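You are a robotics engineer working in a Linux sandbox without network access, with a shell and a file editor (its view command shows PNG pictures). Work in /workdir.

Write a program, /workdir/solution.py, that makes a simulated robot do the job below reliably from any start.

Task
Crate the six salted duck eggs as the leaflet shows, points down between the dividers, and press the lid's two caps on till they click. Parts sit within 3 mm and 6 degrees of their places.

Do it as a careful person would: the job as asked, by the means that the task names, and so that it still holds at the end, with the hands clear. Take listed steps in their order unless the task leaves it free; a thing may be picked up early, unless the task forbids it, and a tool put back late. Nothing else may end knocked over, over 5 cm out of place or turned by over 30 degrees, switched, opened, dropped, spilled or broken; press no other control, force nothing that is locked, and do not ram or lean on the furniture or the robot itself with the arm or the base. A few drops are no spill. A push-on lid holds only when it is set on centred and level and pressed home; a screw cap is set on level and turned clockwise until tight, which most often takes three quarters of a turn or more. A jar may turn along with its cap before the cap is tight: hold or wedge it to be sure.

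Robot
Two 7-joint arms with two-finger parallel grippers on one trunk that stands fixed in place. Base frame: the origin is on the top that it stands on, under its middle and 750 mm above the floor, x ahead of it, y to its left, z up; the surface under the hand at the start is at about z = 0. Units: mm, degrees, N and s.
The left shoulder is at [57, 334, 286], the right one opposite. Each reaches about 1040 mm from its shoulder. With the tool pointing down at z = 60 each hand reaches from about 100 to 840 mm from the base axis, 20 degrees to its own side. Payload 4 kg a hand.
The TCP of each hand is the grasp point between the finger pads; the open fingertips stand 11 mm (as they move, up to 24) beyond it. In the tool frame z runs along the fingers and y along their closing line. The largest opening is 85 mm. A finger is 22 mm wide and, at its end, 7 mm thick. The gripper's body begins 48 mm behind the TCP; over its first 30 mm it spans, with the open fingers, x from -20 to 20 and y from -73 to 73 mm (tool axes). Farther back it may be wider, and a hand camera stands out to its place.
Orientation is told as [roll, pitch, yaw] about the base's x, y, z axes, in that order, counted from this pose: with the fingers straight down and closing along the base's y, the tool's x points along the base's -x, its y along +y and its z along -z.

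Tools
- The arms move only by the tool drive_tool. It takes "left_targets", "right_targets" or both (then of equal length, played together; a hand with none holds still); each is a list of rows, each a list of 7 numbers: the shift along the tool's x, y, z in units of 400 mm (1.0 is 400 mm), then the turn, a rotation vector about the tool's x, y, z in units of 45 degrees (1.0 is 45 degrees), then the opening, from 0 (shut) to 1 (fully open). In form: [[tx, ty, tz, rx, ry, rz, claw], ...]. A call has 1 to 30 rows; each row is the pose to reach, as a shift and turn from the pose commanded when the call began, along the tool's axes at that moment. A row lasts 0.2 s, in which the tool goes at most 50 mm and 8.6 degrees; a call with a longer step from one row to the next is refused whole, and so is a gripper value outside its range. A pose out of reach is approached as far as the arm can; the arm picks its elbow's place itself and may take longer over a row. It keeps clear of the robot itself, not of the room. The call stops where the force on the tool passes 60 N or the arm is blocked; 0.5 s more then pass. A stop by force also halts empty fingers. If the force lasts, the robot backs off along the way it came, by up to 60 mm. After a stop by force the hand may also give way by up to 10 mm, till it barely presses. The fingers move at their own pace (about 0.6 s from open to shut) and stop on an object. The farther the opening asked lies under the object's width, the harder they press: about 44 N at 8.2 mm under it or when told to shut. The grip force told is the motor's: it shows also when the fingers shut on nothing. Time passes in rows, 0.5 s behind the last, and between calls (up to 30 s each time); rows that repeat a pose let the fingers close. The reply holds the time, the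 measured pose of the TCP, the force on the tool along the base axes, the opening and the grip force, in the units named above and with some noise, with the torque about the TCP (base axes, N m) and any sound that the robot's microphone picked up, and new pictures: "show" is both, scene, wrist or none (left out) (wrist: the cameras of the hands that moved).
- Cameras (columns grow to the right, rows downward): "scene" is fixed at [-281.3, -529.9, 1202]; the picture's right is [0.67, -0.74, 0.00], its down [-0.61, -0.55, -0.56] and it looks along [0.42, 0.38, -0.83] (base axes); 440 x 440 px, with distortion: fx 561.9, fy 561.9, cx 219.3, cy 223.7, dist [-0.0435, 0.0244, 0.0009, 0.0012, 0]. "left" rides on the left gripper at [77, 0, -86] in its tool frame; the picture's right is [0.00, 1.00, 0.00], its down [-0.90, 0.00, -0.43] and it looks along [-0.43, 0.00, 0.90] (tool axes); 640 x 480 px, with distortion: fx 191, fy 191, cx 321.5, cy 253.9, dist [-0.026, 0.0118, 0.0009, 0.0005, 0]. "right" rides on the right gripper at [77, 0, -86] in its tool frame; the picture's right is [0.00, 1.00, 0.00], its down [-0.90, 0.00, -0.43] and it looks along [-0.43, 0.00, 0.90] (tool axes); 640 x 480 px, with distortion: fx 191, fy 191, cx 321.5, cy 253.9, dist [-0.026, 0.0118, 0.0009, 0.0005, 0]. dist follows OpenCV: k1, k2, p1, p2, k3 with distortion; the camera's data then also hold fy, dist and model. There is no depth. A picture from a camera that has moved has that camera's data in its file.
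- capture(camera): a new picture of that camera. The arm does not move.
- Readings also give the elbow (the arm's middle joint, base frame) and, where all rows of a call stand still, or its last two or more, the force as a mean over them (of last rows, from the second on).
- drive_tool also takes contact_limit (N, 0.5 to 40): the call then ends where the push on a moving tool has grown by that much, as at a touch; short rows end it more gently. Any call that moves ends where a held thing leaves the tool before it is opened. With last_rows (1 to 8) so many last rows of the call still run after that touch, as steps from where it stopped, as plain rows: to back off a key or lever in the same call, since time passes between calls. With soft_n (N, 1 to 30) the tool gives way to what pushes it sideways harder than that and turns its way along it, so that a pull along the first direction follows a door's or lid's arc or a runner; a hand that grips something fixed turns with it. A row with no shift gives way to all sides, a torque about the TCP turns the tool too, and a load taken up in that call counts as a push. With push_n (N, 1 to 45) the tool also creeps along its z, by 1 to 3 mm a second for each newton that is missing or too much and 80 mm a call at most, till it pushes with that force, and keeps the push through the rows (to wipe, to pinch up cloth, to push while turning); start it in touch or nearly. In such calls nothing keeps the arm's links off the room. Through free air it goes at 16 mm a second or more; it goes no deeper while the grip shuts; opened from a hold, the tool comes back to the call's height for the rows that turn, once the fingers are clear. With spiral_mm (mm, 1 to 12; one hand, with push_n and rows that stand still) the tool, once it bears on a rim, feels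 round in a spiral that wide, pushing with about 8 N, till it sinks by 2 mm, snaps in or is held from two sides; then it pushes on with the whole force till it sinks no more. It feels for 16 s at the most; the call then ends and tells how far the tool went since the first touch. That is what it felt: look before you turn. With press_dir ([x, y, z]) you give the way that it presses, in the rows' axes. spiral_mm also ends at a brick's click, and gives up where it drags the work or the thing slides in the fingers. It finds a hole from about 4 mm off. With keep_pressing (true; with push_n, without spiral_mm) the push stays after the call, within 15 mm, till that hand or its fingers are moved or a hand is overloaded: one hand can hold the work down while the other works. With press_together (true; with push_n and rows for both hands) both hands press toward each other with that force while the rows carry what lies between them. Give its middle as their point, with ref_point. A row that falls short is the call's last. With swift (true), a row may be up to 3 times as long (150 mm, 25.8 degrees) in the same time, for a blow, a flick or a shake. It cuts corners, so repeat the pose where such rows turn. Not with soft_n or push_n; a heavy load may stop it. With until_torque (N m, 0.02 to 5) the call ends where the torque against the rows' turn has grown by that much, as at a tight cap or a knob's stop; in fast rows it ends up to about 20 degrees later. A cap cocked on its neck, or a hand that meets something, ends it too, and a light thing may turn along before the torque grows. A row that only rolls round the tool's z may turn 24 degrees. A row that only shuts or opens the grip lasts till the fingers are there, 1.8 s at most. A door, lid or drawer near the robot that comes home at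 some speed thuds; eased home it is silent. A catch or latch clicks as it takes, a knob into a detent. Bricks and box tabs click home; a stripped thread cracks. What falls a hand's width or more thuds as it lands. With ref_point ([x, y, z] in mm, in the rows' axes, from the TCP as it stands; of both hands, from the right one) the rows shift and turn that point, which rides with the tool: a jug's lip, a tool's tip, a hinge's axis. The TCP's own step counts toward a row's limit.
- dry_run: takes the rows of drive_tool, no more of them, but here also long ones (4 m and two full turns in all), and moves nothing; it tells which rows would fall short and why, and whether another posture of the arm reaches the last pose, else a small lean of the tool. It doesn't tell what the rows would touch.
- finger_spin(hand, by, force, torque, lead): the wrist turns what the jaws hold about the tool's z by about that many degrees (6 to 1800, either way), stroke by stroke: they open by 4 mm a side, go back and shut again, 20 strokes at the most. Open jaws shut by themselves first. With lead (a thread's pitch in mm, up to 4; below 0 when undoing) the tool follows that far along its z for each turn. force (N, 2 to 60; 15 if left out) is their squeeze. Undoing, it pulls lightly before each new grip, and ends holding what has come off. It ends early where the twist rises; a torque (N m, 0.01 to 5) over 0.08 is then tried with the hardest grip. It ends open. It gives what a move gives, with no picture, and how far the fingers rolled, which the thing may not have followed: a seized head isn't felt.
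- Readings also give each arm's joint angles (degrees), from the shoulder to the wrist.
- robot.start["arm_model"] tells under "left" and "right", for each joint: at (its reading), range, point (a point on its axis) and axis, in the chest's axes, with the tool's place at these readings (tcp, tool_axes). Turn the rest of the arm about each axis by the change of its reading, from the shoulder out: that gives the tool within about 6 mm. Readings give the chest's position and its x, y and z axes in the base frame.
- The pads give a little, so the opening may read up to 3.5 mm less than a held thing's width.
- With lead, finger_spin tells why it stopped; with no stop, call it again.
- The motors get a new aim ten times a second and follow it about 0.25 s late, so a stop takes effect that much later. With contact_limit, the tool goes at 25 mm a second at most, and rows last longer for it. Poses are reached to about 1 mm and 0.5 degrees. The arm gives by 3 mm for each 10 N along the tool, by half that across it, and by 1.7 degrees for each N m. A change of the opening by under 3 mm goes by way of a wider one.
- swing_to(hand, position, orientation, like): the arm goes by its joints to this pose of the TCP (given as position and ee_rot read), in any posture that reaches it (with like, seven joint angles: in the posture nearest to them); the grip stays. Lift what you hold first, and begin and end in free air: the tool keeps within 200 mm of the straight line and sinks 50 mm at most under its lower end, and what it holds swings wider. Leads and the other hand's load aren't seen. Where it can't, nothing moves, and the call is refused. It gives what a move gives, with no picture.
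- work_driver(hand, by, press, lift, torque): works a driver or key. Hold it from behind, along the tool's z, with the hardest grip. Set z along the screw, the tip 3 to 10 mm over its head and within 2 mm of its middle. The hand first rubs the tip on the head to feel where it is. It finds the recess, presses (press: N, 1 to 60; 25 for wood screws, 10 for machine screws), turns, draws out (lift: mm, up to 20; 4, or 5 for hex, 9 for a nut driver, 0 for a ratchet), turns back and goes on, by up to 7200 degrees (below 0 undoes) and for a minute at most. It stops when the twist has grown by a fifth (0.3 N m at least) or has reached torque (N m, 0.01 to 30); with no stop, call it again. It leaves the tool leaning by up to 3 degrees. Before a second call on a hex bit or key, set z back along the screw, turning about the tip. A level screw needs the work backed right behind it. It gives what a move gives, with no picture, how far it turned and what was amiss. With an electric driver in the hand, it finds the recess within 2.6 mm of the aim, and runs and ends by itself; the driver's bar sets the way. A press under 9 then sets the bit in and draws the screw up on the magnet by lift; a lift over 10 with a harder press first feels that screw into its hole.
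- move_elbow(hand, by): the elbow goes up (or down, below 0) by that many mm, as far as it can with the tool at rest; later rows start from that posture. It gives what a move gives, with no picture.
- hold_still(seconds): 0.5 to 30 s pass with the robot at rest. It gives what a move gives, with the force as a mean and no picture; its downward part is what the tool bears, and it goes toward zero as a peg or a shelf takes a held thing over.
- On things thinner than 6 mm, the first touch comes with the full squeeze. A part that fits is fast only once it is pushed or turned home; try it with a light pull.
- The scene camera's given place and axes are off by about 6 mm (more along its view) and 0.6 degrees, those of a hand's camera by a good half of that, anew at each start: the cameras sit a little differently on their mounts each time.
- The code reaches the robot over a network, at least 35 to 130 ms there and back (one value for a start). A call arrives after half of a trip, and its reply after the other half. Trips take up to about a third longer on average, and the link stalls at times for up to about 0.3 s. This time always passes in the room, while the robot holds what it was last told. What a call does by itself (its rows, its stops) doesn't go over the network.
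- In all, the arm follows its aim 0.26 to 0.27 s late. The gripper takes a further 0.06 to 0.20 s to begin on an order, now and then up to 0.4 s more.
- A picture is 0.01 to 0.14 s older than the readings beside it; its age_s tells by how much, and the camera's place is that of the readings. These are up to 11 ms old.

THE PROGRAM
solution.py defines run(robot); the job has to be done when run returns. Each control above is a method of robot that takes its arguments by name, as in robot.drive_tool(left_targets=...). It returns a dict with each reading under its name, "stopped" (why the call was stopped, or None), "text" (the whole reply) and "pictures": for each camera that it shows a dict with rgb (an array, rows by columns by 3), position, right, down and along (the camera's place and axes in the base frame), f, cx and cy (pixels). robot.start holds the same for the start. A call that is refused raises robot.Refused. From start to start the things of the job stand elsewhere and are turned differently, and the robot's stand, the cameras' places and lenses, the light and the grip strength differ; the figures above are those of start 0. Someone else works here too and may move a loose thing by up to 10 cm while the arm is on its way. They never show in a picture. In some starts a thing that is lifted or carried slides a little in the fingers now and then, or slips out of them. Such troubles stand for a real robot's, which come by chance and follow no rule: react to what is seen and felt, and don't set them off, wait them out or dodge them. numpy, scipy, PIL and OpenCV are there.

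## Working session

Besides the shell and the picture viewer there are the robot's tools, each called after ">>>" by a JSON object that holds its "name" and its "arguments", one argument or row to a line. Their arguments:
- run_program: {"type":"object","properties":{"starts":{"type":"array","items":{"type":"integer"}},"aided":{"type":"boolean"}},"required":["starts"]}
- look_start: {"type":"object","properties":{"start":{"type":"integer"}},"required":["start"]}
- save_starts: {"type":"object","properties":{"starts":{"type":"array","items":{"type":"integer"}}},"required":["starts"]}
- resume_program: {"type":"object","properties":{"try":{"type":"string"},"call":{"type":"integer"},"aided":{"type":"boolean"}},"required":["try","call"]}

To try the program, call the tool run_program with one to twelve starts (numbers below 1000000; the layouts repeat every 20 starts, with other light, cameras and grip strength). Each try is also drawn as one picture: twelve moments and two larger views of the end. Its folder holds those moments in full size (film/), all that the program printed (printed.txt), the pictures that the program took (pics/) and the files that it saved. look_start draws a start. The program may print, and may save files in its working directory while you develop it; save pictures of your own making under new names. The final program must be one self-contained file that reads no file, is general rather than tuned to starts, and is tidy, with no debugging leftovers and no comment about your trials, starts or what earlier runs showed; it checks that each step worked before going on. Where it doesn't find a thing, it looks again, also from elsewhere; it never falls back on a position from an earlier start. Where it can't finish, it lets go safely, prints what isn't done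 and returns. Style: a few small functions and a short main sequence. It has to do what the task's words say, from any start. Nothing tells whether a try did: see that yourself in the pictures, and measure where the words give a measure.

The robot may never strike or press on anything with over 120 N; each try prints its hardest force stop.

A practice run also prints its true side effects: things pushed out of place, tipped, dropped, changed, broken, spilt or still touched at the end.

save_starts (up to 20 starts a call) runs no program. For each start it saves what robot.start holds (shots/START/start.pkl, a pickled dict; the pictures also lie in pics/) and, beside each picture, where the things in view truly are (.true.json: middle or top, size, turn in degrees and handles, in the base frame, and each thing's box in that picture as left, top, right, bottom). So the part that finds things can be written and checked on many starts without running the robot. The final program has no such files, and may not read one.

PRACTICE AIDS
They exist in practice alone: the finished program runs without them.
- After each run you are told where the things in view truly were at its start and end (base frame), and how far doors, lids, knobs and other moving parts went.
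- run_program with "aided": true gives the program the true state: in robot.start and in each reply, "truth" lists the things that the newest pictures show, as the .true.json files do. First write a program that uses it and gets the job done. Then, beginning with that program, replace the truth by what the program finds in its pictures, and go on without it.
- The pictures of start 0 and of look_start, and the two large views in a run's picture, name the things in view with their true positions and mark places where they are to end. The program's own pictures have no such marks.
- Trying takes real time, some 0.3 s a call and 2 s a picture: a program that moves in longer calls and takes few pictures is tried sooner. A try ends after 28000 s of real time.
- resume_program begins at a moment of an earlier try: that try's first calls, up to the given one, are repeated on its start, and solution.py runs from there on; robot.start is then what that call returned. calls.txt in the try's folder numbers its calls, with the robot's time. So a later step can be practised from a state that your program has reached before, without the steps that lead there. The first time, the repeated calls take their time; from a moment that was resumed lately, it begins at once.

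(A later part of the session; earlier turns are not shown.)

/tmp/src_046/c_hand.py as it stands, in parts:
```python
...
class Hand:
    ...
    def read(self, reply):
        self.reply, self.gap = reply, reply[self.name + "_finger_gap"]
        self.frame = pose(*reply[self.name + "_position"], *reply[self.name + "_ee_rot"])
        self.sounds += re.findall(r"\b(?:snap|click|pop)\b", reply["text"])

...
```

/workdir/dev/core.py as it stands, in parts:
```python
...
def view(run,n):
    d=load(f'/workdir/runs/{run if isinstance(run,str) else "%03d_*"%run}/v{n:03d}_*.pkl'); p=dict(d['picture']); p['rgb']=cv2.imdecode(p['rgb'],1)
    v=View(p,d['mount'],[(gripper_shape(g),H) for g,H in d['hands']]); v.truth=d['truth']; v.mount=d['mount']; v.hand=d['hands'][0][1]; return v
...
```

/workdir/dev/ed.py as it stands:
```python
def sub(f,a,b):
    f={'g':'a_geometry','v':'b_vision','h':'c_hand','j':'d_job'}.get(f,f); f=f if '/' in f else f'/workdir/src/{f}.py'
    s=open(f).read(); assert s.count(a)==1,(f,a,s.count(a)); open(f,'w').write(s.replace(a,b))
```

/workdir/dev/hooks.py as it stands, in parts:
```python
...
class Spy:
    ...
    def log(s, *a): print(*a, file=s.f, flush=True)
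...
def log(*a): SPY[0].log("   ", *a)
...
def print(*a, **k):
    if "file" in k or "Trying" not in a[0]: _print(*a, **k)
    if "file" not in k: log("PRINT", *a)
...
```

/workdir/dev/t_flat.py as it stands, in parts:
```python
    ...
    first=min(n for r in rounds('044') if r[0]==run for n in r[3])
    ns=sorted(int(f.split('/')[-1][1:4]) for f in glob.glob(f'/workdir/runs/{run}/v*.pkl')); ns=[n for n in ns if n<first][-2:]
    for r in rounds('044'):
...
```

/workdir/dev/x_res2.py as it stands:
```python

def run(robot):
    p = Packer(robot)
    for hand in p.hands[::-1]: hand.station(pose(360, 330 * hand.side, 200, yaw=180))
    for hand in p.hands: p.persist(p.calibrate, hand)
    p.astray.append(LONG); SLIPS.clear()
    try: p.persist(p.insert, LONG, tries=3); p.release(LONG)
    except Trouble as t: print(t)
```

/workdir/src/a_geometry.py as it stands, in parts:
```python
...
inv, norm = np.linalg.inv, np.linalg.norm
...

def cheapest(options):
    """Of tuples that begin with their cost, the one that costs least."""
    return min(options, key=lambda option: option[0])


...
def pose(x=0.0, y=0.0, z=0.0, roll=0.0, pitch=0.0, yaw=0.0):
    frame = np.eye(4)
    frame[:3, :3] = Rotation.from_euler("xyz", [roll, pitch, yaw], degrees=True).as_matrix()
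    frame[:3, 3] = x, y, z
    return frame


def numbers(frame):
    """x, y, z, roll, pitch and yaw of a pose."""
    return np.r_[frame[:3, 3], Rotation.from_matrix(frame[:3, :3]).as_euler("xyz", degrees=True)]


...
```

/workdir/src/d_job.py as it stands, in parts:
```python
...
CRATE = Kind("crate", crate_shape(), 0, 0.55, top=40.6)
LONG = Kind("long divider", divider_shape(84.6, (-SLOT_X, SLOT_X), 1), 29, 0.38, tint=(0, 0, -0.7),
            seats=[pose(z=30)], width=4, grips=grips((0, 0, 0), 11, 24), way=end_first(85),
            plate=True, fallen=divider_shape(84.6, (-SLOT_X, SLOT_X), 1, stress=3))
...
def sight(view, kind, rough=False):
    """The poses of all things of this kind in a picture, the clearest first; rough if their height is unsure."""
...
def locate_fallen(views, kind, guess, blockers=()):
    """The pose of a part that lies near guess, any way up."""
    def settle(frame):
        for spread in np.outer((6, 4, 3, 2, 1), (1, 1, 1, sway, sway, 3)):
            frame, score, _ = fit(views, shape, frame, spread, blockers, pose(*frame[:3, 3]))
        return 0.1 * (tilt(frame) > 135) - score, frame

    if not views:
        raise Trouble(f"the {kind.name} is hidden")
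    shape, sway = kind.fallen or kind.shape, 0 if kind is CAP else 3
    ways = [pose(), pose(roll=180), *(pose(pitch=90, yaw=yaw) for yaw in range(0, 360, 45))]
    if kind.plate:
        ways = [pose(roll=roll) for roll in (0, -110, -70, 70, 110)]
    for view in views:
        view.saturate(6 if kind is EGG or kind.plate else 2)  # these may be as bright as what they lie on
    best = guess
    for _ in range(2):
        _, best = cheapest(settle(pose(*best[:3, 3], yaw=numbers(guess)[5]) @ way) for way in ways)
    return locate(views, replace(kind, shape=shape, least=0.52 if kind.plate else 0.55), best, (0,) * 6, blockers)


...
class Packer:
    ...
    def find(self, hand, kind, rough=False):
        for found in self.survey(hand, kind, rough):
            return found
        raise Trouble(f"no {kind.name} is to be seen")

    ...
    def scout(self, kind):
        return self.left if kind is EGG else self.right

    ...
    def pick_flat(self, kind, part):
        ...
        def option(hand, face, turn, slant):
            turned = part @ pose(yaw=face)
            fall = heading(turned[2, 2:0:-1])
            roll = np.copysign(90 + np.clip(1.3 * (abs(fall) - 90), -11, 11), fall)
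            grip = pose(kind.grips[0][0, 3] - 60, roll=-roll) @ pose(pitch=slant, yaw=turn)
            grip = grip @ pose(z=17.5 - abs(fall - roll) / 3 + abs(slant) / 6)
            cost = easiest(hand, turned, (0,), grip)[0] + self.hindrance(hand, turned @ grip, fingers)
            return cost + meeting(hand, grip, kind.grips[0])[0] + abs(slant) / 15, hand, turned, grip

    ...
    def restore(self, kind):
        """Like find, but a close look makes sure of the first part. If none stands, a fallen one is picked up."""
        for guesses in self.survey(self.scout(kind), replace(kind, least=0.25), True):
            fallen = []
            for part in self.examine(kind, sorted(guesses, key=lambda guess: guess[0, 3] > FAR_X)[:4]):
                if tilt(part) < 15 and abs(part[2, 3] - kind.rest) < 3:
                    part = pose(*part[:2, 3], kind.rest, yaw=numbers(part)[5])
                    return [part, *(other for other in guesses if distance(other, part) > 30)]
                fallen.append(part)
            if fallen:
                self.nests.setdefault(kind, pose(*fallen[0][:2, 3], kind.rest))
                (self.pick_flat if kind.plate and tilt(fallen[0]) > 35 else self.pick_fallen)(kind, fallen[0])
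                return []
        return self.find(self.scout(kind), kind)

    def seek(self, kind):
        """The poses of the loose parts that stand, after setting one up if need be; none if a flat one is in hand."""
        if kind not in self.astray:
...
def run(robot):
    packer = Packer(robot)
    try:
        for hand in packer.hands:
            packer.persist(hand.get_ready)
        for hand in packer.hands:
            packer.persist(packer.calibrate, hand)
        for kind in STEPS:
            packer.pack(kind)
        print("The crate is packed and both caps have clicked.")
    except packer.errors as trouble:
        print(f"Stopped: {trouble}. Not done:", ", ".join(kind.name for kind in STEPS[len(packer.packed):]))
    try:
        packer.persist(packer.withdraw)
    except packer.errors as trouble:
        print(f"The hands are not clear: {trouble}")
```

>>> {"name": "resume_program", "arguments": {
  "try": "049_start106",
  "call": 35,
  "aided": true
}}

```text
start 106: the program crashed; ended at 2942 s after 1004 calls; force stops 0; side effects: none; picture: runs/051_start106/film.png
truly, at the start (base frame, mm): egg crate middle [294.0, 33.0, 51.0], turned -98.0 degrees; salted duck egg middle [219.0, 358.0, 40.0], turned -92.0 degrees; salted duck egg middle [216.0, 258.0, 40.0], turned -92.0 degrees; salted duck egg middle [304.0, 355.0, 40.0], turned -92.0 degrees; salted duck egg middle [301.0, 255.0, 40.0], turned -92.0 degrees; salted duck egg middle [389.0, 352.0, 40.0], turned -92.0 degrees; salted duck egg middle [386.0, 252.0, 40.0], turned -92.0 degrees; long divider middle [221.0, -272.0, 29.0], turned -87.0 degrees; short divider middle [165.0, -249.0, 29.0], turned 3.0 degrees; short divider middle [171.0, -381.0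, 29.0], turned 3.0 degrees; slatted lid middle [368.0, -305.0, 43.0], turned -87.0 degrees; post cap middle [222.0, -397.0, 18.0], turned -87.0 degrees; post cap middle [268.0, -420.0, 18.0], turned -87.0 degrees; egg crate leaflet middle [596.0, 9.0, 133.0], turned -90.0 degrees; egg board middle [318.0, 304.0, 15.0], turned -92.0 degrees; crate parts board middle [298.0, -308.0, 15.0], turned -87.0 degrees
truly, at the end (base frame, mm): egg crate middle [294.0, 33.0, 51.0], turned -98.0 degrees; salted duck egg middle [219.0, 358.0, 40.0], turned -92.0 degrees; salted duck egg middle [216.0, 258.0, 40.0], turned -92.0 degrees; salted duck egg middle [304.0, 355.0, 40.0], turned -92.0 degrees; salted duck egg middle [301.0, 255.0, 40.0], turned -92.0 degrees; salted duck egg middle [389.0, 352.0, 40.0], turned -92.0 degrees; salted duck egg middle [386.0, 252.0, 40.0], turned -92.0 degrees; long divider middle [256.0, -131.0, 46.0], turned -90.0 degrees; short divider middle [165.0, -249.0, 29.0], turned 3.0 degrees; short divider middle [171.0, -381.0, 29.0], turned 3.0 degrees; slatted lid middle [368.0, -305.0, 43.0], turned -87.0 degrees; post cap middle [222.0, -397.0, 18.0], turned -87.0 degrees; post cap middle [268.0, -420.0, 18.0], turned -87.0 degrees; crate parts board middle [298.0, -308.0, 15.0], turned -87.0 degrees; egg board middle [318.0, 304.0, 15.0], turned -92.0 degrees; egg crate leaflet middle [596.0, 9.0, 133.0], turned -90.0 degrees
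Traceback (most recent call last):
  File "solution.py", line 1142, in run
    try: p.persist(p.insert, LONG, tries=3); p.release(LONG)
         ~~~~~~~~~^^^^^^^^^^^^^^^^^^^^^^^^^
  File "solution.py", line 1134, in persist
    def persist(self, action, *a, tries=6): return _persist(self, action, *a, tries=2 if tries == 4 else tries)
                                                   ~~~~~~~~^^^^^^^^^^^^^^^^^^^^^^^^^^^^^^^^^^^^^^^^^^^^^^^^^^^^
  File "solution.py", line 723, in persist
    return action(*arguments)
  File "solution.py", line 873, in insert
    elif parts := self.seek(kind):
                  ~~~~~~~~~^^^^^^
  File "solution.py", line 1027, in seek
    parts = self.restore(kind)
  File "solution.py", line 1018, in restore
    return self.find(self.scout(kind), kind)
           ~~~~~~~~~^^^^^^^^^^^^^^^^^^^^^^^^
  File "solution.py", line 752, in find
    raise Trouble(f"no {kind.name} is to be seen")
<run_path>.Trouble: no long divider is to be seen

During handling of the above exception, another exception occurred:

Traceback (most recent call last):
  File "solution.py", line 1218, in run
    _run(SPY[0])
    ~~~~^^^^^^^^
  File "solution.py", line 1143, in run
    except Trouble as t: print(t)
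                         ~~~~~^^^
  File "solution.py", line 1197, in print
    if "file" in k or "Trying" not in a[0]: _print(*a, **k)
                      ^^^^^^^^^^^^^^^^^^^^
TypeError: argument of type 'Trouble' is not iterable
```

>>> {"name": "resume_program", "arguments": {
  "try": "049_start111",
  "call": 36,
  "aided": true
}}

```text
start 111: the program ran to its end; ended at 648 s after 208 calls; force stops 0; side effects: none; picture: runs/052_start111/film.png
truly, at the start (base frame, mm): egg crate middle [236.0, 51.0, 51.0], turned -90.0 degrees; salted duck egg middle [219.0, 378.0, 40.0], turned -88.0 degrees; salted duck egg middle [223.0, 278.0, 40.0], turned -88.0 degrees; salted duck egg middle [304.0, 381.0, 40.0], turned -88.0 degrees; salted duck egg middle [308.0, 281.0, 40.0], turned -88.0 degrees; salted duck egg middle [389.0, 384.0, 40.0], turned -88.0 degrees; salted duck egg middle [393.0, 284.0, 40.0], turned -88.0 degrees; long divider middle [239.0, -196.0, 29.0], turned -88.0 degrees; short divider middle [183.0, -172.0, 29.0], turned 2.0 degrees; short divider middle [188.0, -304.0, 29.0], turned 2.0 degrees; slatted lid middle [386.0, -230.0, 43.0], turned -88.0 degrees; post cap middle [239.0, -321.0, 18.0], turned -88.0 degrees; post cap middle [293.0, -315.0, 18.0], turned 129.0 degrees; egg crate leaflet middle [598.0, 72.0, 133.0], turned -90.0 degrees; egg board middle [321.0, 332.0, 15.0], turned -88.0 degrees; crate parts board middle [316.0, -233.0, 15.0], turned -88.0 degrees
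truly, at the end (base frame, mm): egg crate middle [236.0, 51.0, 51.0], turned -90.0 degrees; salted duck egg middle [219.0, 378.0, 40.0], turned -88.0 degrees; salted duck egg middle [223.0, 278.0, 40.0], turned -88.0 degrees; salted duck egg middle [304.0, 381.0, 40.0], turned -88.0 degrees; salted duck egg middle [308.0, 281.0, 40.0], turned -88.0 degrees; salted duck egg middle [389.0, 384.0, 40.0], turned -88.0 degrees; salted duck egg middle [393.0, 284.0, 40.0], turned -88.0 degrees; long divider middle [236.0, 51.0, 30.0], turned 90.0 degrees; short divider middle [183.0, -172.0, 29.0], turned 2.0 degrees; short divider middle [188.0, -304.0, 29.0], turned 2.0 degrees; slatted lid middle [385.0, -230.0, 43.0], turned -88.0 degrees; post cap middle [239.0, -321.0, 18.0], turned -88.0 degrees; post cap middle [293.0, -315.0, 18.0], turned 129.0 degrees; egg crate leaflet middle [598.0, 72.0, 133.0], turned -90.0 degrees; egg board middle [321.0, 332.0, 15.0], turned -88.0 degrees; crate parts board middle [315.0, -233.0, 15.0], turned -88.0 degrees
```

>>> {"name": "resume_program", "arguments": {
  "try": "049_start112",
  "call": 36,
  "aided": true
}}

```text
start 112: the program crashed; ended at 453 s after 117 calls; force stops 0; side effects: asin woodwork is still touched; picture: runs/053_start112/film.png
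truly, at the start (base frame, mm): egg crate middle [273.0, -49.0, 51.0], turned 21.0 degrees; salted duck egg middle [276.0, 271.0, 40.0], turned -89.0 degrees; salted duck egg middle [278.0, 171.0, 40.0], turned -89.0 degrees; salted duck egg middle [361.0, 273.0, 40.0], turned -89.0 degrees; salted duck egg middle [363.0, 173.0, 40.0], turned -89.0 degrees; salted duck egg middle [446.0, 274.0, 40.0], turned -89.0 degrees; salted duck egg middle [448.0, 174.0, 40.0], turned -89.0 degrees; long divider middle [298.0, -321.0, 29.0], turned -90.0 degrees; short divider middle [243.0, -295.0, 29.0], turned 0.0 degrees; short divider middle [243.0, -427.0, 29.0], turned 0.0 degrees; slatted lid middle [443.0, -361.0, 43.0], turned -90.0 degrees; post cap middle [293.0, -446.0, 18.0], turned -90.0 degrees; post cap middle [338.0, -471.0, 18.0], turned -90.0 degrees; egg crate leaflet middle [646.0, -41.0, 133.0], turned -90.0 degrees; crate parts board middle [373.0, -361.0, 15.0], turned -90.0 degrees; egg board middle [377.0, 223.0, 15.0], turned -89.0 degrees
truly, at the end (base frame, mm): egg crate middle [273.0, -49.0, 51.0], turned 21.0 degrees; salted duck egg middle [276.0, 271.0, 40.0], turned -89.0 degrees; salted duck egg middle [278.0, 171.0, 40.0], turned -89.0 degrees; salted duck egg middle [361.0, 273.0, 40.0], turned -89.0 degrees; salted duck egg middle [363.0, 173.0, 40.0], turned -89.0 degrees; salted duck egg middle [446.0, 274.0, 40.0], turned -89.0 degrees; salted duck egg middle [448.0, 174.0, 40.0], turned -89.0 degrees; long divider middle [293.0, -202.0, 6.0], turned -7.0 degrees; short divider middle [243.0, -295.0, 29.0], turned 0.0 degrees; short divider middle [243.0, -427.0, 29.0], turned 0.0 degrees; slatted lid middle [443.0, -361.0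, 43.0], turned -90.0 degrees; post cap middle [293.0, -446.0, 18.0], turned -90.0 degrees; post cap middle [338.0, -471.0, 18.0], turned -90.0 degrees; crate parts board middle [373.0, -361.0, 15.0], turned -90.0 degrees; egg board middle [377.0, 223.0, 15.0], turned -89.0 degrees; egg crate leaflet middle [646.0, -41.0, 133.0], turned -90.0 degrees
Traceback (most recent call last):
  File "solution.py", line 1142, in run
    try: p.persist(p.insert, LONG, tries=3); p.release(LONG)
         ~~~~~~~~~^^^^^^^^^^^^^^^^^^^^^^^^^
  File "solution.py", line 1134, in persist
    def persist(self, action, *a, tries=6): return _persist(self, action, *a, tries=2 if tries == 4 else tries)
                                                   ~~~~~~~~^^^^^^^^^^^^^^^^^^^^^^^^^^^^^^^^^^^^^^^^^^^^^^^^^^^^
  File "solution.py", line 723, in persist
    return action(*arguments)
  File "solution.py", line 873, in insert
    elif parts := self.seek(kind):
                  ~~~~~~~~~^^^^^^
  File "solution.py", line 1027, in seek
    parts = self.restore(kind)
  File "solution.py", line 1016, in restore
    (self.pick_flat if kind.plate and tilt(fallen[0]) > 35 else self.pick_fallen)(kind, fallen[0])
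    ~~~~~~~~~~~~~~~~~~~~~~~~~~~~~~~~~~~~~~~~~~~~~~~~~~~~~~~~~~~~~~~~~~~~~~~~~~~~~^^^^^^^^^^^^^^^^^
  File "solution.py", line 1129, in pick_flat
    try: _pl(self, kind, f); log(s, "ok", self.worker.name[0])
         ~~~^^^^^^^^^^^^^^^
  File "solution.py", line 976, in pick_flat
    self.pick(replace(kind, width=37, least=0), part, grip)
    ~~~~~~~~~^^^^^^^^^^^^^^^^^^^^^^^^^^^^^^^^^^^^^^^^^^^^^^
  File "solution.py", line 1102, in pick
    _pick(self, kind, part, grip)
    ~~~~~^^^^^^^^^^^^^^^^^^^^^^^^
  File "solution.py", line 829, in pick
    raise Trouble(f"the fingers met something by the {kind.name}")
<run_path>.Trouble: the fingers met something by the long divider

During handling of the above exception, another exception occurred:

Traceback (most recent call last):
  File "solution.py", line 1218, in run
    _run(SPY[0])
    ~~~~^^^^^^^^
  File "solution.py", line 1143, in run
    except Trouble as t: print(t)
                         ~~~~~^^^
  File "solution.py", line 1197, in print
    if "file" in k or "Trying" not in a[0]: _print(*a, **k)
                      ^^^^^^^^^^^^^^^^^^^^
TypeError: argument of type 'Trouble' is not iterable
```

```bash
cd /workdir; for r in 50 51 52 53; do dev/P $r | sed -E 's/(long|short) divider/\1/g; s/ +/ /g; s/(FINAL \S+ \S+ \S+).*/\1/'; done
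```

```text
100: @57 flat [302 41 36] t88/89 e1 ok r; @80 FINAL 1/0 263/0 207/0
106: @342 no long seen x2
111: @193 pf long [239 54 44] t18/18 e1 ok>0; @208 FINAL 0/0 258/0 201/0
112: @53 flat [ 293 -201 6] t97/99 e1 r; @53 fingers met something by long; @85 flat [ 293 -201 6] t98/99 e1 l; @85 fingers met something by long; @117 flat [ 293 -201 6] t97/99 e1 r
```

```bash
cd /workdir && sed -i 's/"Trying" not in a\[0\]/"Trying" not in str(a[0])/' dev/hooks.py; grep -E "^(53|85|117) " runs/053_start112/log.txt | cut -c1-140;  grep -B2 -E "^53 " runs/053_start112/log.txt | grep fit; grep -E "^(50|52|53|65|67) " runs/049_start112/log.txt | cut -c1-130
cat > /tmp/b.py <<'E'
exec(open('/workdir/dev/core.py').read())
import warnings; warnings.simplefilter('ignore')
for run,c in (('051_start106',(256,-131,46)),('052_start111',(239,55,45))):
    L=open(f'/workdir/runs/{run}/log.txt').read().split('\n'); ns=[]; out=[]
    for i,l in enumerate(L[:-1]):
        if 'capture' in l: ns.append(int(l.split()[0]))
        if re.search(r'fit 3 \[(169|111)',l) and 'fit 3' not in L[i+1] and ns[-1]<345:
            p=np.array(re.findall(r'\[(.*?)\]',l)[1].split(),float); s=float(l.split()[-1])
            out.append(f'{ns[-3:]} {p.round().astype(int).tolist()} {s}' if norm(p[:3]-c)<50 else '.')
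    print(run,len(out),*[o for o in out if o!='.'][:7],sep='\n')
E
python3 /tmp/b.py
```

```text
53 drive r 258.0 {'contact_limit': 4} [353.6, -209.9, 29.9] [-2.1, 1.0, 173.6] F [0.3, 0.6, 1.4] g 50.5 0.0 j [12, 32, -11, 132, 18, 14, -46
85 drive l 356.0 {'contact_limit': 4} [234.4, -196.7, 29.8] [2.2, -1.4, -6.8] F [-0.1, 1.0, 1.4] g 50.1 0.1 j [56, 55, -30, 79, 33, 55, 90] 
117 drive r 453.4 {'contact_limit': 4} [352.9, -209.8, 29.9] [-2.1, 1.1, 173.0] F [-1.4, -0.6, 0.9] g 50.6 0.0 j [11, 33, -12, 132, 23, 14, 
    fit 1 [169   4  35] [ 293.8 -202.2    6.5   97.4    1.1  173.3] d [-0.1 -0.1 -0.4 -0.   0.  -0. ] score 0.67
50 capture right
52 capture right
53 drive r 149.5  [353.3, -209.3, 30.5] [4.1, 0.9, 173.4] F [-0.2, 0.3, 1.6] g 27.6 0.0 j [16, 34, -12, 128, 30, 22, -62] stopped 
65 capture right
67 capture right
051_start106
40
[26, 28, 30] [257, -132, 46, -2, -14, 90] 0.5
[32, 34, 36] [240, -96, 34, 22, -12, 91] 0.39
[62, 64, 66] [252, -131, 35, -3, -5, 94] 0.3
[88, 90, 92] [256, -132, 46, -2, -14, 90] 0.48
[100, 102, 104] [254, -119, 44, -2, -4, 94] 0.24
[122, 124, 126] [257, -132, 47, -2, -14, 90] 0.49
[187, 189, 191] [256, -153, 42, -2, -3, 94] 0.2
052_start111
23
[26, 28, 30] [240, 80, 50, 15, -10, 87] 0.41
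[55, 57, 59] [243, 54, 44, 3, -10, 87] 0.38
[152, 154, 156] [240, 74, 48, 14, -10, 88] 0.37
[168, 170, 172] [240, 55, 45, 14, -10, 87] 0.57
```

```bash
cd /workdir && for f in runs/04[0-3]_*/log.txt; do n=$(grep -c "Trying again: no " $f); [ $n -gt 0 ] && echo $f $n $(grep -E "PRINT (Stopped|The crate)" $f | cut -c10-60); done; python3 - <<'E'
exec(open('dev/ed.py').read())
sub('j','''            roll = np.copysign(90 + np.clip(1.3 * (abs(fall) - 90), -11, 11), fall)
''','''            roll = fall - np.clip(1.3 * (fall - np.copysign(90, fall)), -11, 11)
''')
sub('j','abs(fall - roll) / 3','abs(abs(roll) - 90) / 3')
sub('j','least=0.52 if kind.plate','least=0.47 if kind.plate')
sub('j','''ways = [pose(roll=roll) for roll in (0, -110, -70, 70, 110)]''','''ways = [pose(x) for x in (-20, 0, 20)] + [pose(roll=roll) for roll in (-110, -70, 70, 110)]''')
sub('g','''def cheapest(''','''class Lost(Exception):
    """A part was sought everywhere in vain, so that trying again is of no use."""


def cheapest(''')
sub('j','''                return []
        return self.find(self.scout(kind), kind)
''','''                return []
        with suppress(Trouble):
            return self.find(self.scout(kind), kind)
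        raise Lost(f"no {kind.name} is to be seen")
''')
sub('j','''    except packer.errors as trouble:
        print(f"Stopped''','''    except (Lost, *packer.errors) as trouble:
        print(f"Stopped''')
sub('dev/x_res2.py','except Trouble as t','except (Trouble, Lost) as t')
sub('dev/x_res2.py','tries=3','tries=2')
E
cat > /tmp/b.py <<'E'
exec(open('/workdir/dev/core.py').read())
import warnings; warnings.simplefilter('ignore')
from multiprocessing import Pool
def one(a):
    run,c,C,n=a; al=sorted(int(f.split('/')[-1][1:4]) for f in glob.glob(f'/workdir/runs/{run}/v*.pkl'))
    v=next(v for m in al[::-1] if m<n and (v:=view(run,m)).hand[2,3]>220)
    g=min(sight(v,replace(LONG,least=0.25),True),key=lambda g:norm(g[:2,3]-view(run,n+2).hand[:2,3]))
    try: p=numbers(locate_fallen([view(run,n+k) for k in (0,2,4)],LONG,g,[(CRATE.shape,C)])).round()
    except Trouble: p=None
    return run,n,(g[:3,3]-c).round(),p
A=[('051_start106',(256,-131,46),pose(294,33,yaw=-98),n) for n in (26,32,62,100)]+[('052_start111',(239,55,45),pose(236,51,yaw=-90),n) for n in (26,55,152)]
for r in Pool(2).imap(one,A): print(*r)
E
time python3 /tmp/b.py; dev/B dev/x_div2.py dev/x_res2.py
```

```text
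runs/041_start102/log.txt 4 Stopped: no cap is to be seen. Not done: cap
runs/041_start107/log.txt 4 Stopped: the right hand was stopped on its way. No
runs/041_start108/log.txt 1 Stopped: the egg is not where it was expected. Not
runs/041_start112/log.txt 7 Stopped: no egg is to be seen. Not done: egg
runs/041_start115/log.txt 9 Stopped: no cap is to be seen. Not done: cap
runs/042_start102/log.txt 2 The crate is packed and both caps have clicked.
runs/042_start105/log.txt 2 The crate is packed and both caps have clicked.
runs/042_start108/log.txt 1 The crate is packed and both caps have clicked.
runs/042_start117/log.txt 8 Stopped: no egg is to be seen. Not done: egg
051_start106 26 [ -8.  21. -11.] [ 257. -132.   46.   -2.  -14.   90.]
051_start106 32 [ -8.  21. -11.] None
051_start106 62 [ -4.  -2. -11.] None
051_start106 100 [ -8.  16. -11.] [ 257. -132.   46.   -2.  -14.   90.]
052_start111 26 [ -4.  20. -10.] [239.  54.  45.  15. -10.  87.]
052_start111 55 [ -4.  20. -10.] None
052_start111 152 [ -2.  18. -10.] None
real	1m11.568s
user	2m8.223s
sys	0m0.523s
```

>>> {"name": "resume_program", "arguments": {
  "try": "049_start112",
  "call": 36,
  "aided": true
}}

```text
start 112: the program ran to its end; ended at 329 s after 79 calls; force stops 0; side effects: none; picture: runs/054_start112/film.png
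truly, at the start (base frame, mm): egg crate middle [273.0, -49.0, 51.0], turned 21.0 degrees; salted duck egg middle [276.0, 271.0, 40.0], turned -89.0 degrees; salted duck egg middle [278.0, 171.0, 40.0], turned -89.0 degrees; salted duck egg middle [361.0, 273.0, 40.0], turned -89.0 degrees; salted duck egg middle [363.0, 173.0, 40.0], turned -89.0 degrees; salted duck egg middle [446.0, 274.0, 40.0], turned -89.0 degrees; salted duck egg middle [448.0, 174.0, 40.0], turned -89.0 degrees; long divider middle [298.0, -321.0, 29.0], turned -90.0 degrees; short divider middle [243.0, -295.0, 29.0], turned 0.0 degrees; short divider middle [243.0, -427.0, 29.0], turned 0.0 degrees; slatted lid middle [443.0, -361.0, 43.0], turned -90.0 degrees; post cap middle [293.0, -446.0, 18.0], turned -90.0 degrees; post cap middle [338.0, -471.0, 18.0], turned -90.0 degrees; egg crate leaflet middle [646.0, -41.0, 133.0], turned -90.0 degrees; crate parts board middle [373.0, -361.0, 15.0], turned -90.0 degrees; egg board middle [377.0, 223.0, 15.0], turned -89.0 degrees
truly, at the end (base frame, mm): egg crate middle [273.0, -49.0, 51.0], turned 21.0 degrees; salted duck egg middle [276.0, 271.0, 40.0], turned -89.0 degrees; salted duck egg middle [278.0, 171.0, 40.0], turned -89.0 degrees; salted duck egg middle [361.0, 273.0, 40.0], turned -89.0 degrees; salted duck egg middle [363.0, 173.0, 40.0], turned -89.0 degrees; salted duck egg middle [446.0, 274.0, 40.0], turned -89.0 degrees; long divider middle [274.0, -49.0, 30.0], turned -159.0 degrees; short divider middle [243.0, -295.0, 29.0], turned 0.0 degrees; short divider middle [243.0, -427.0, 29.0], turned 0.0 degrees; slatted lid middle [443.0, -361.0, 43.0], turned -90.0 degrees; post cap middle [293.0, -446.0, 18.0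], turned -90.0 degrees; post cap middle [338.0, -471.0, 18.0], turned -90.0 degrees; egg board middle [377.0, 223.0, 15.0], turned -89.0 degrees; crate parts board middle [373.0, -361.0, 15.0], turned -90.0 degrees; egg crate leaflet middle [646.0, -41.0, 133.0], turned -90.0 degrees
```

```bash
cd /workdir; dev/P 54 | sed -E 's/(long|short) divider/\1/g; s/ +/ /g; s/(FINAL \S+ \S+ \S+).*/\1/'
```

```text
112: @56 flat [ 293 -201 6] t97/99 e1 ok l; @79 FINAL 1/0 236/0 263/0
```

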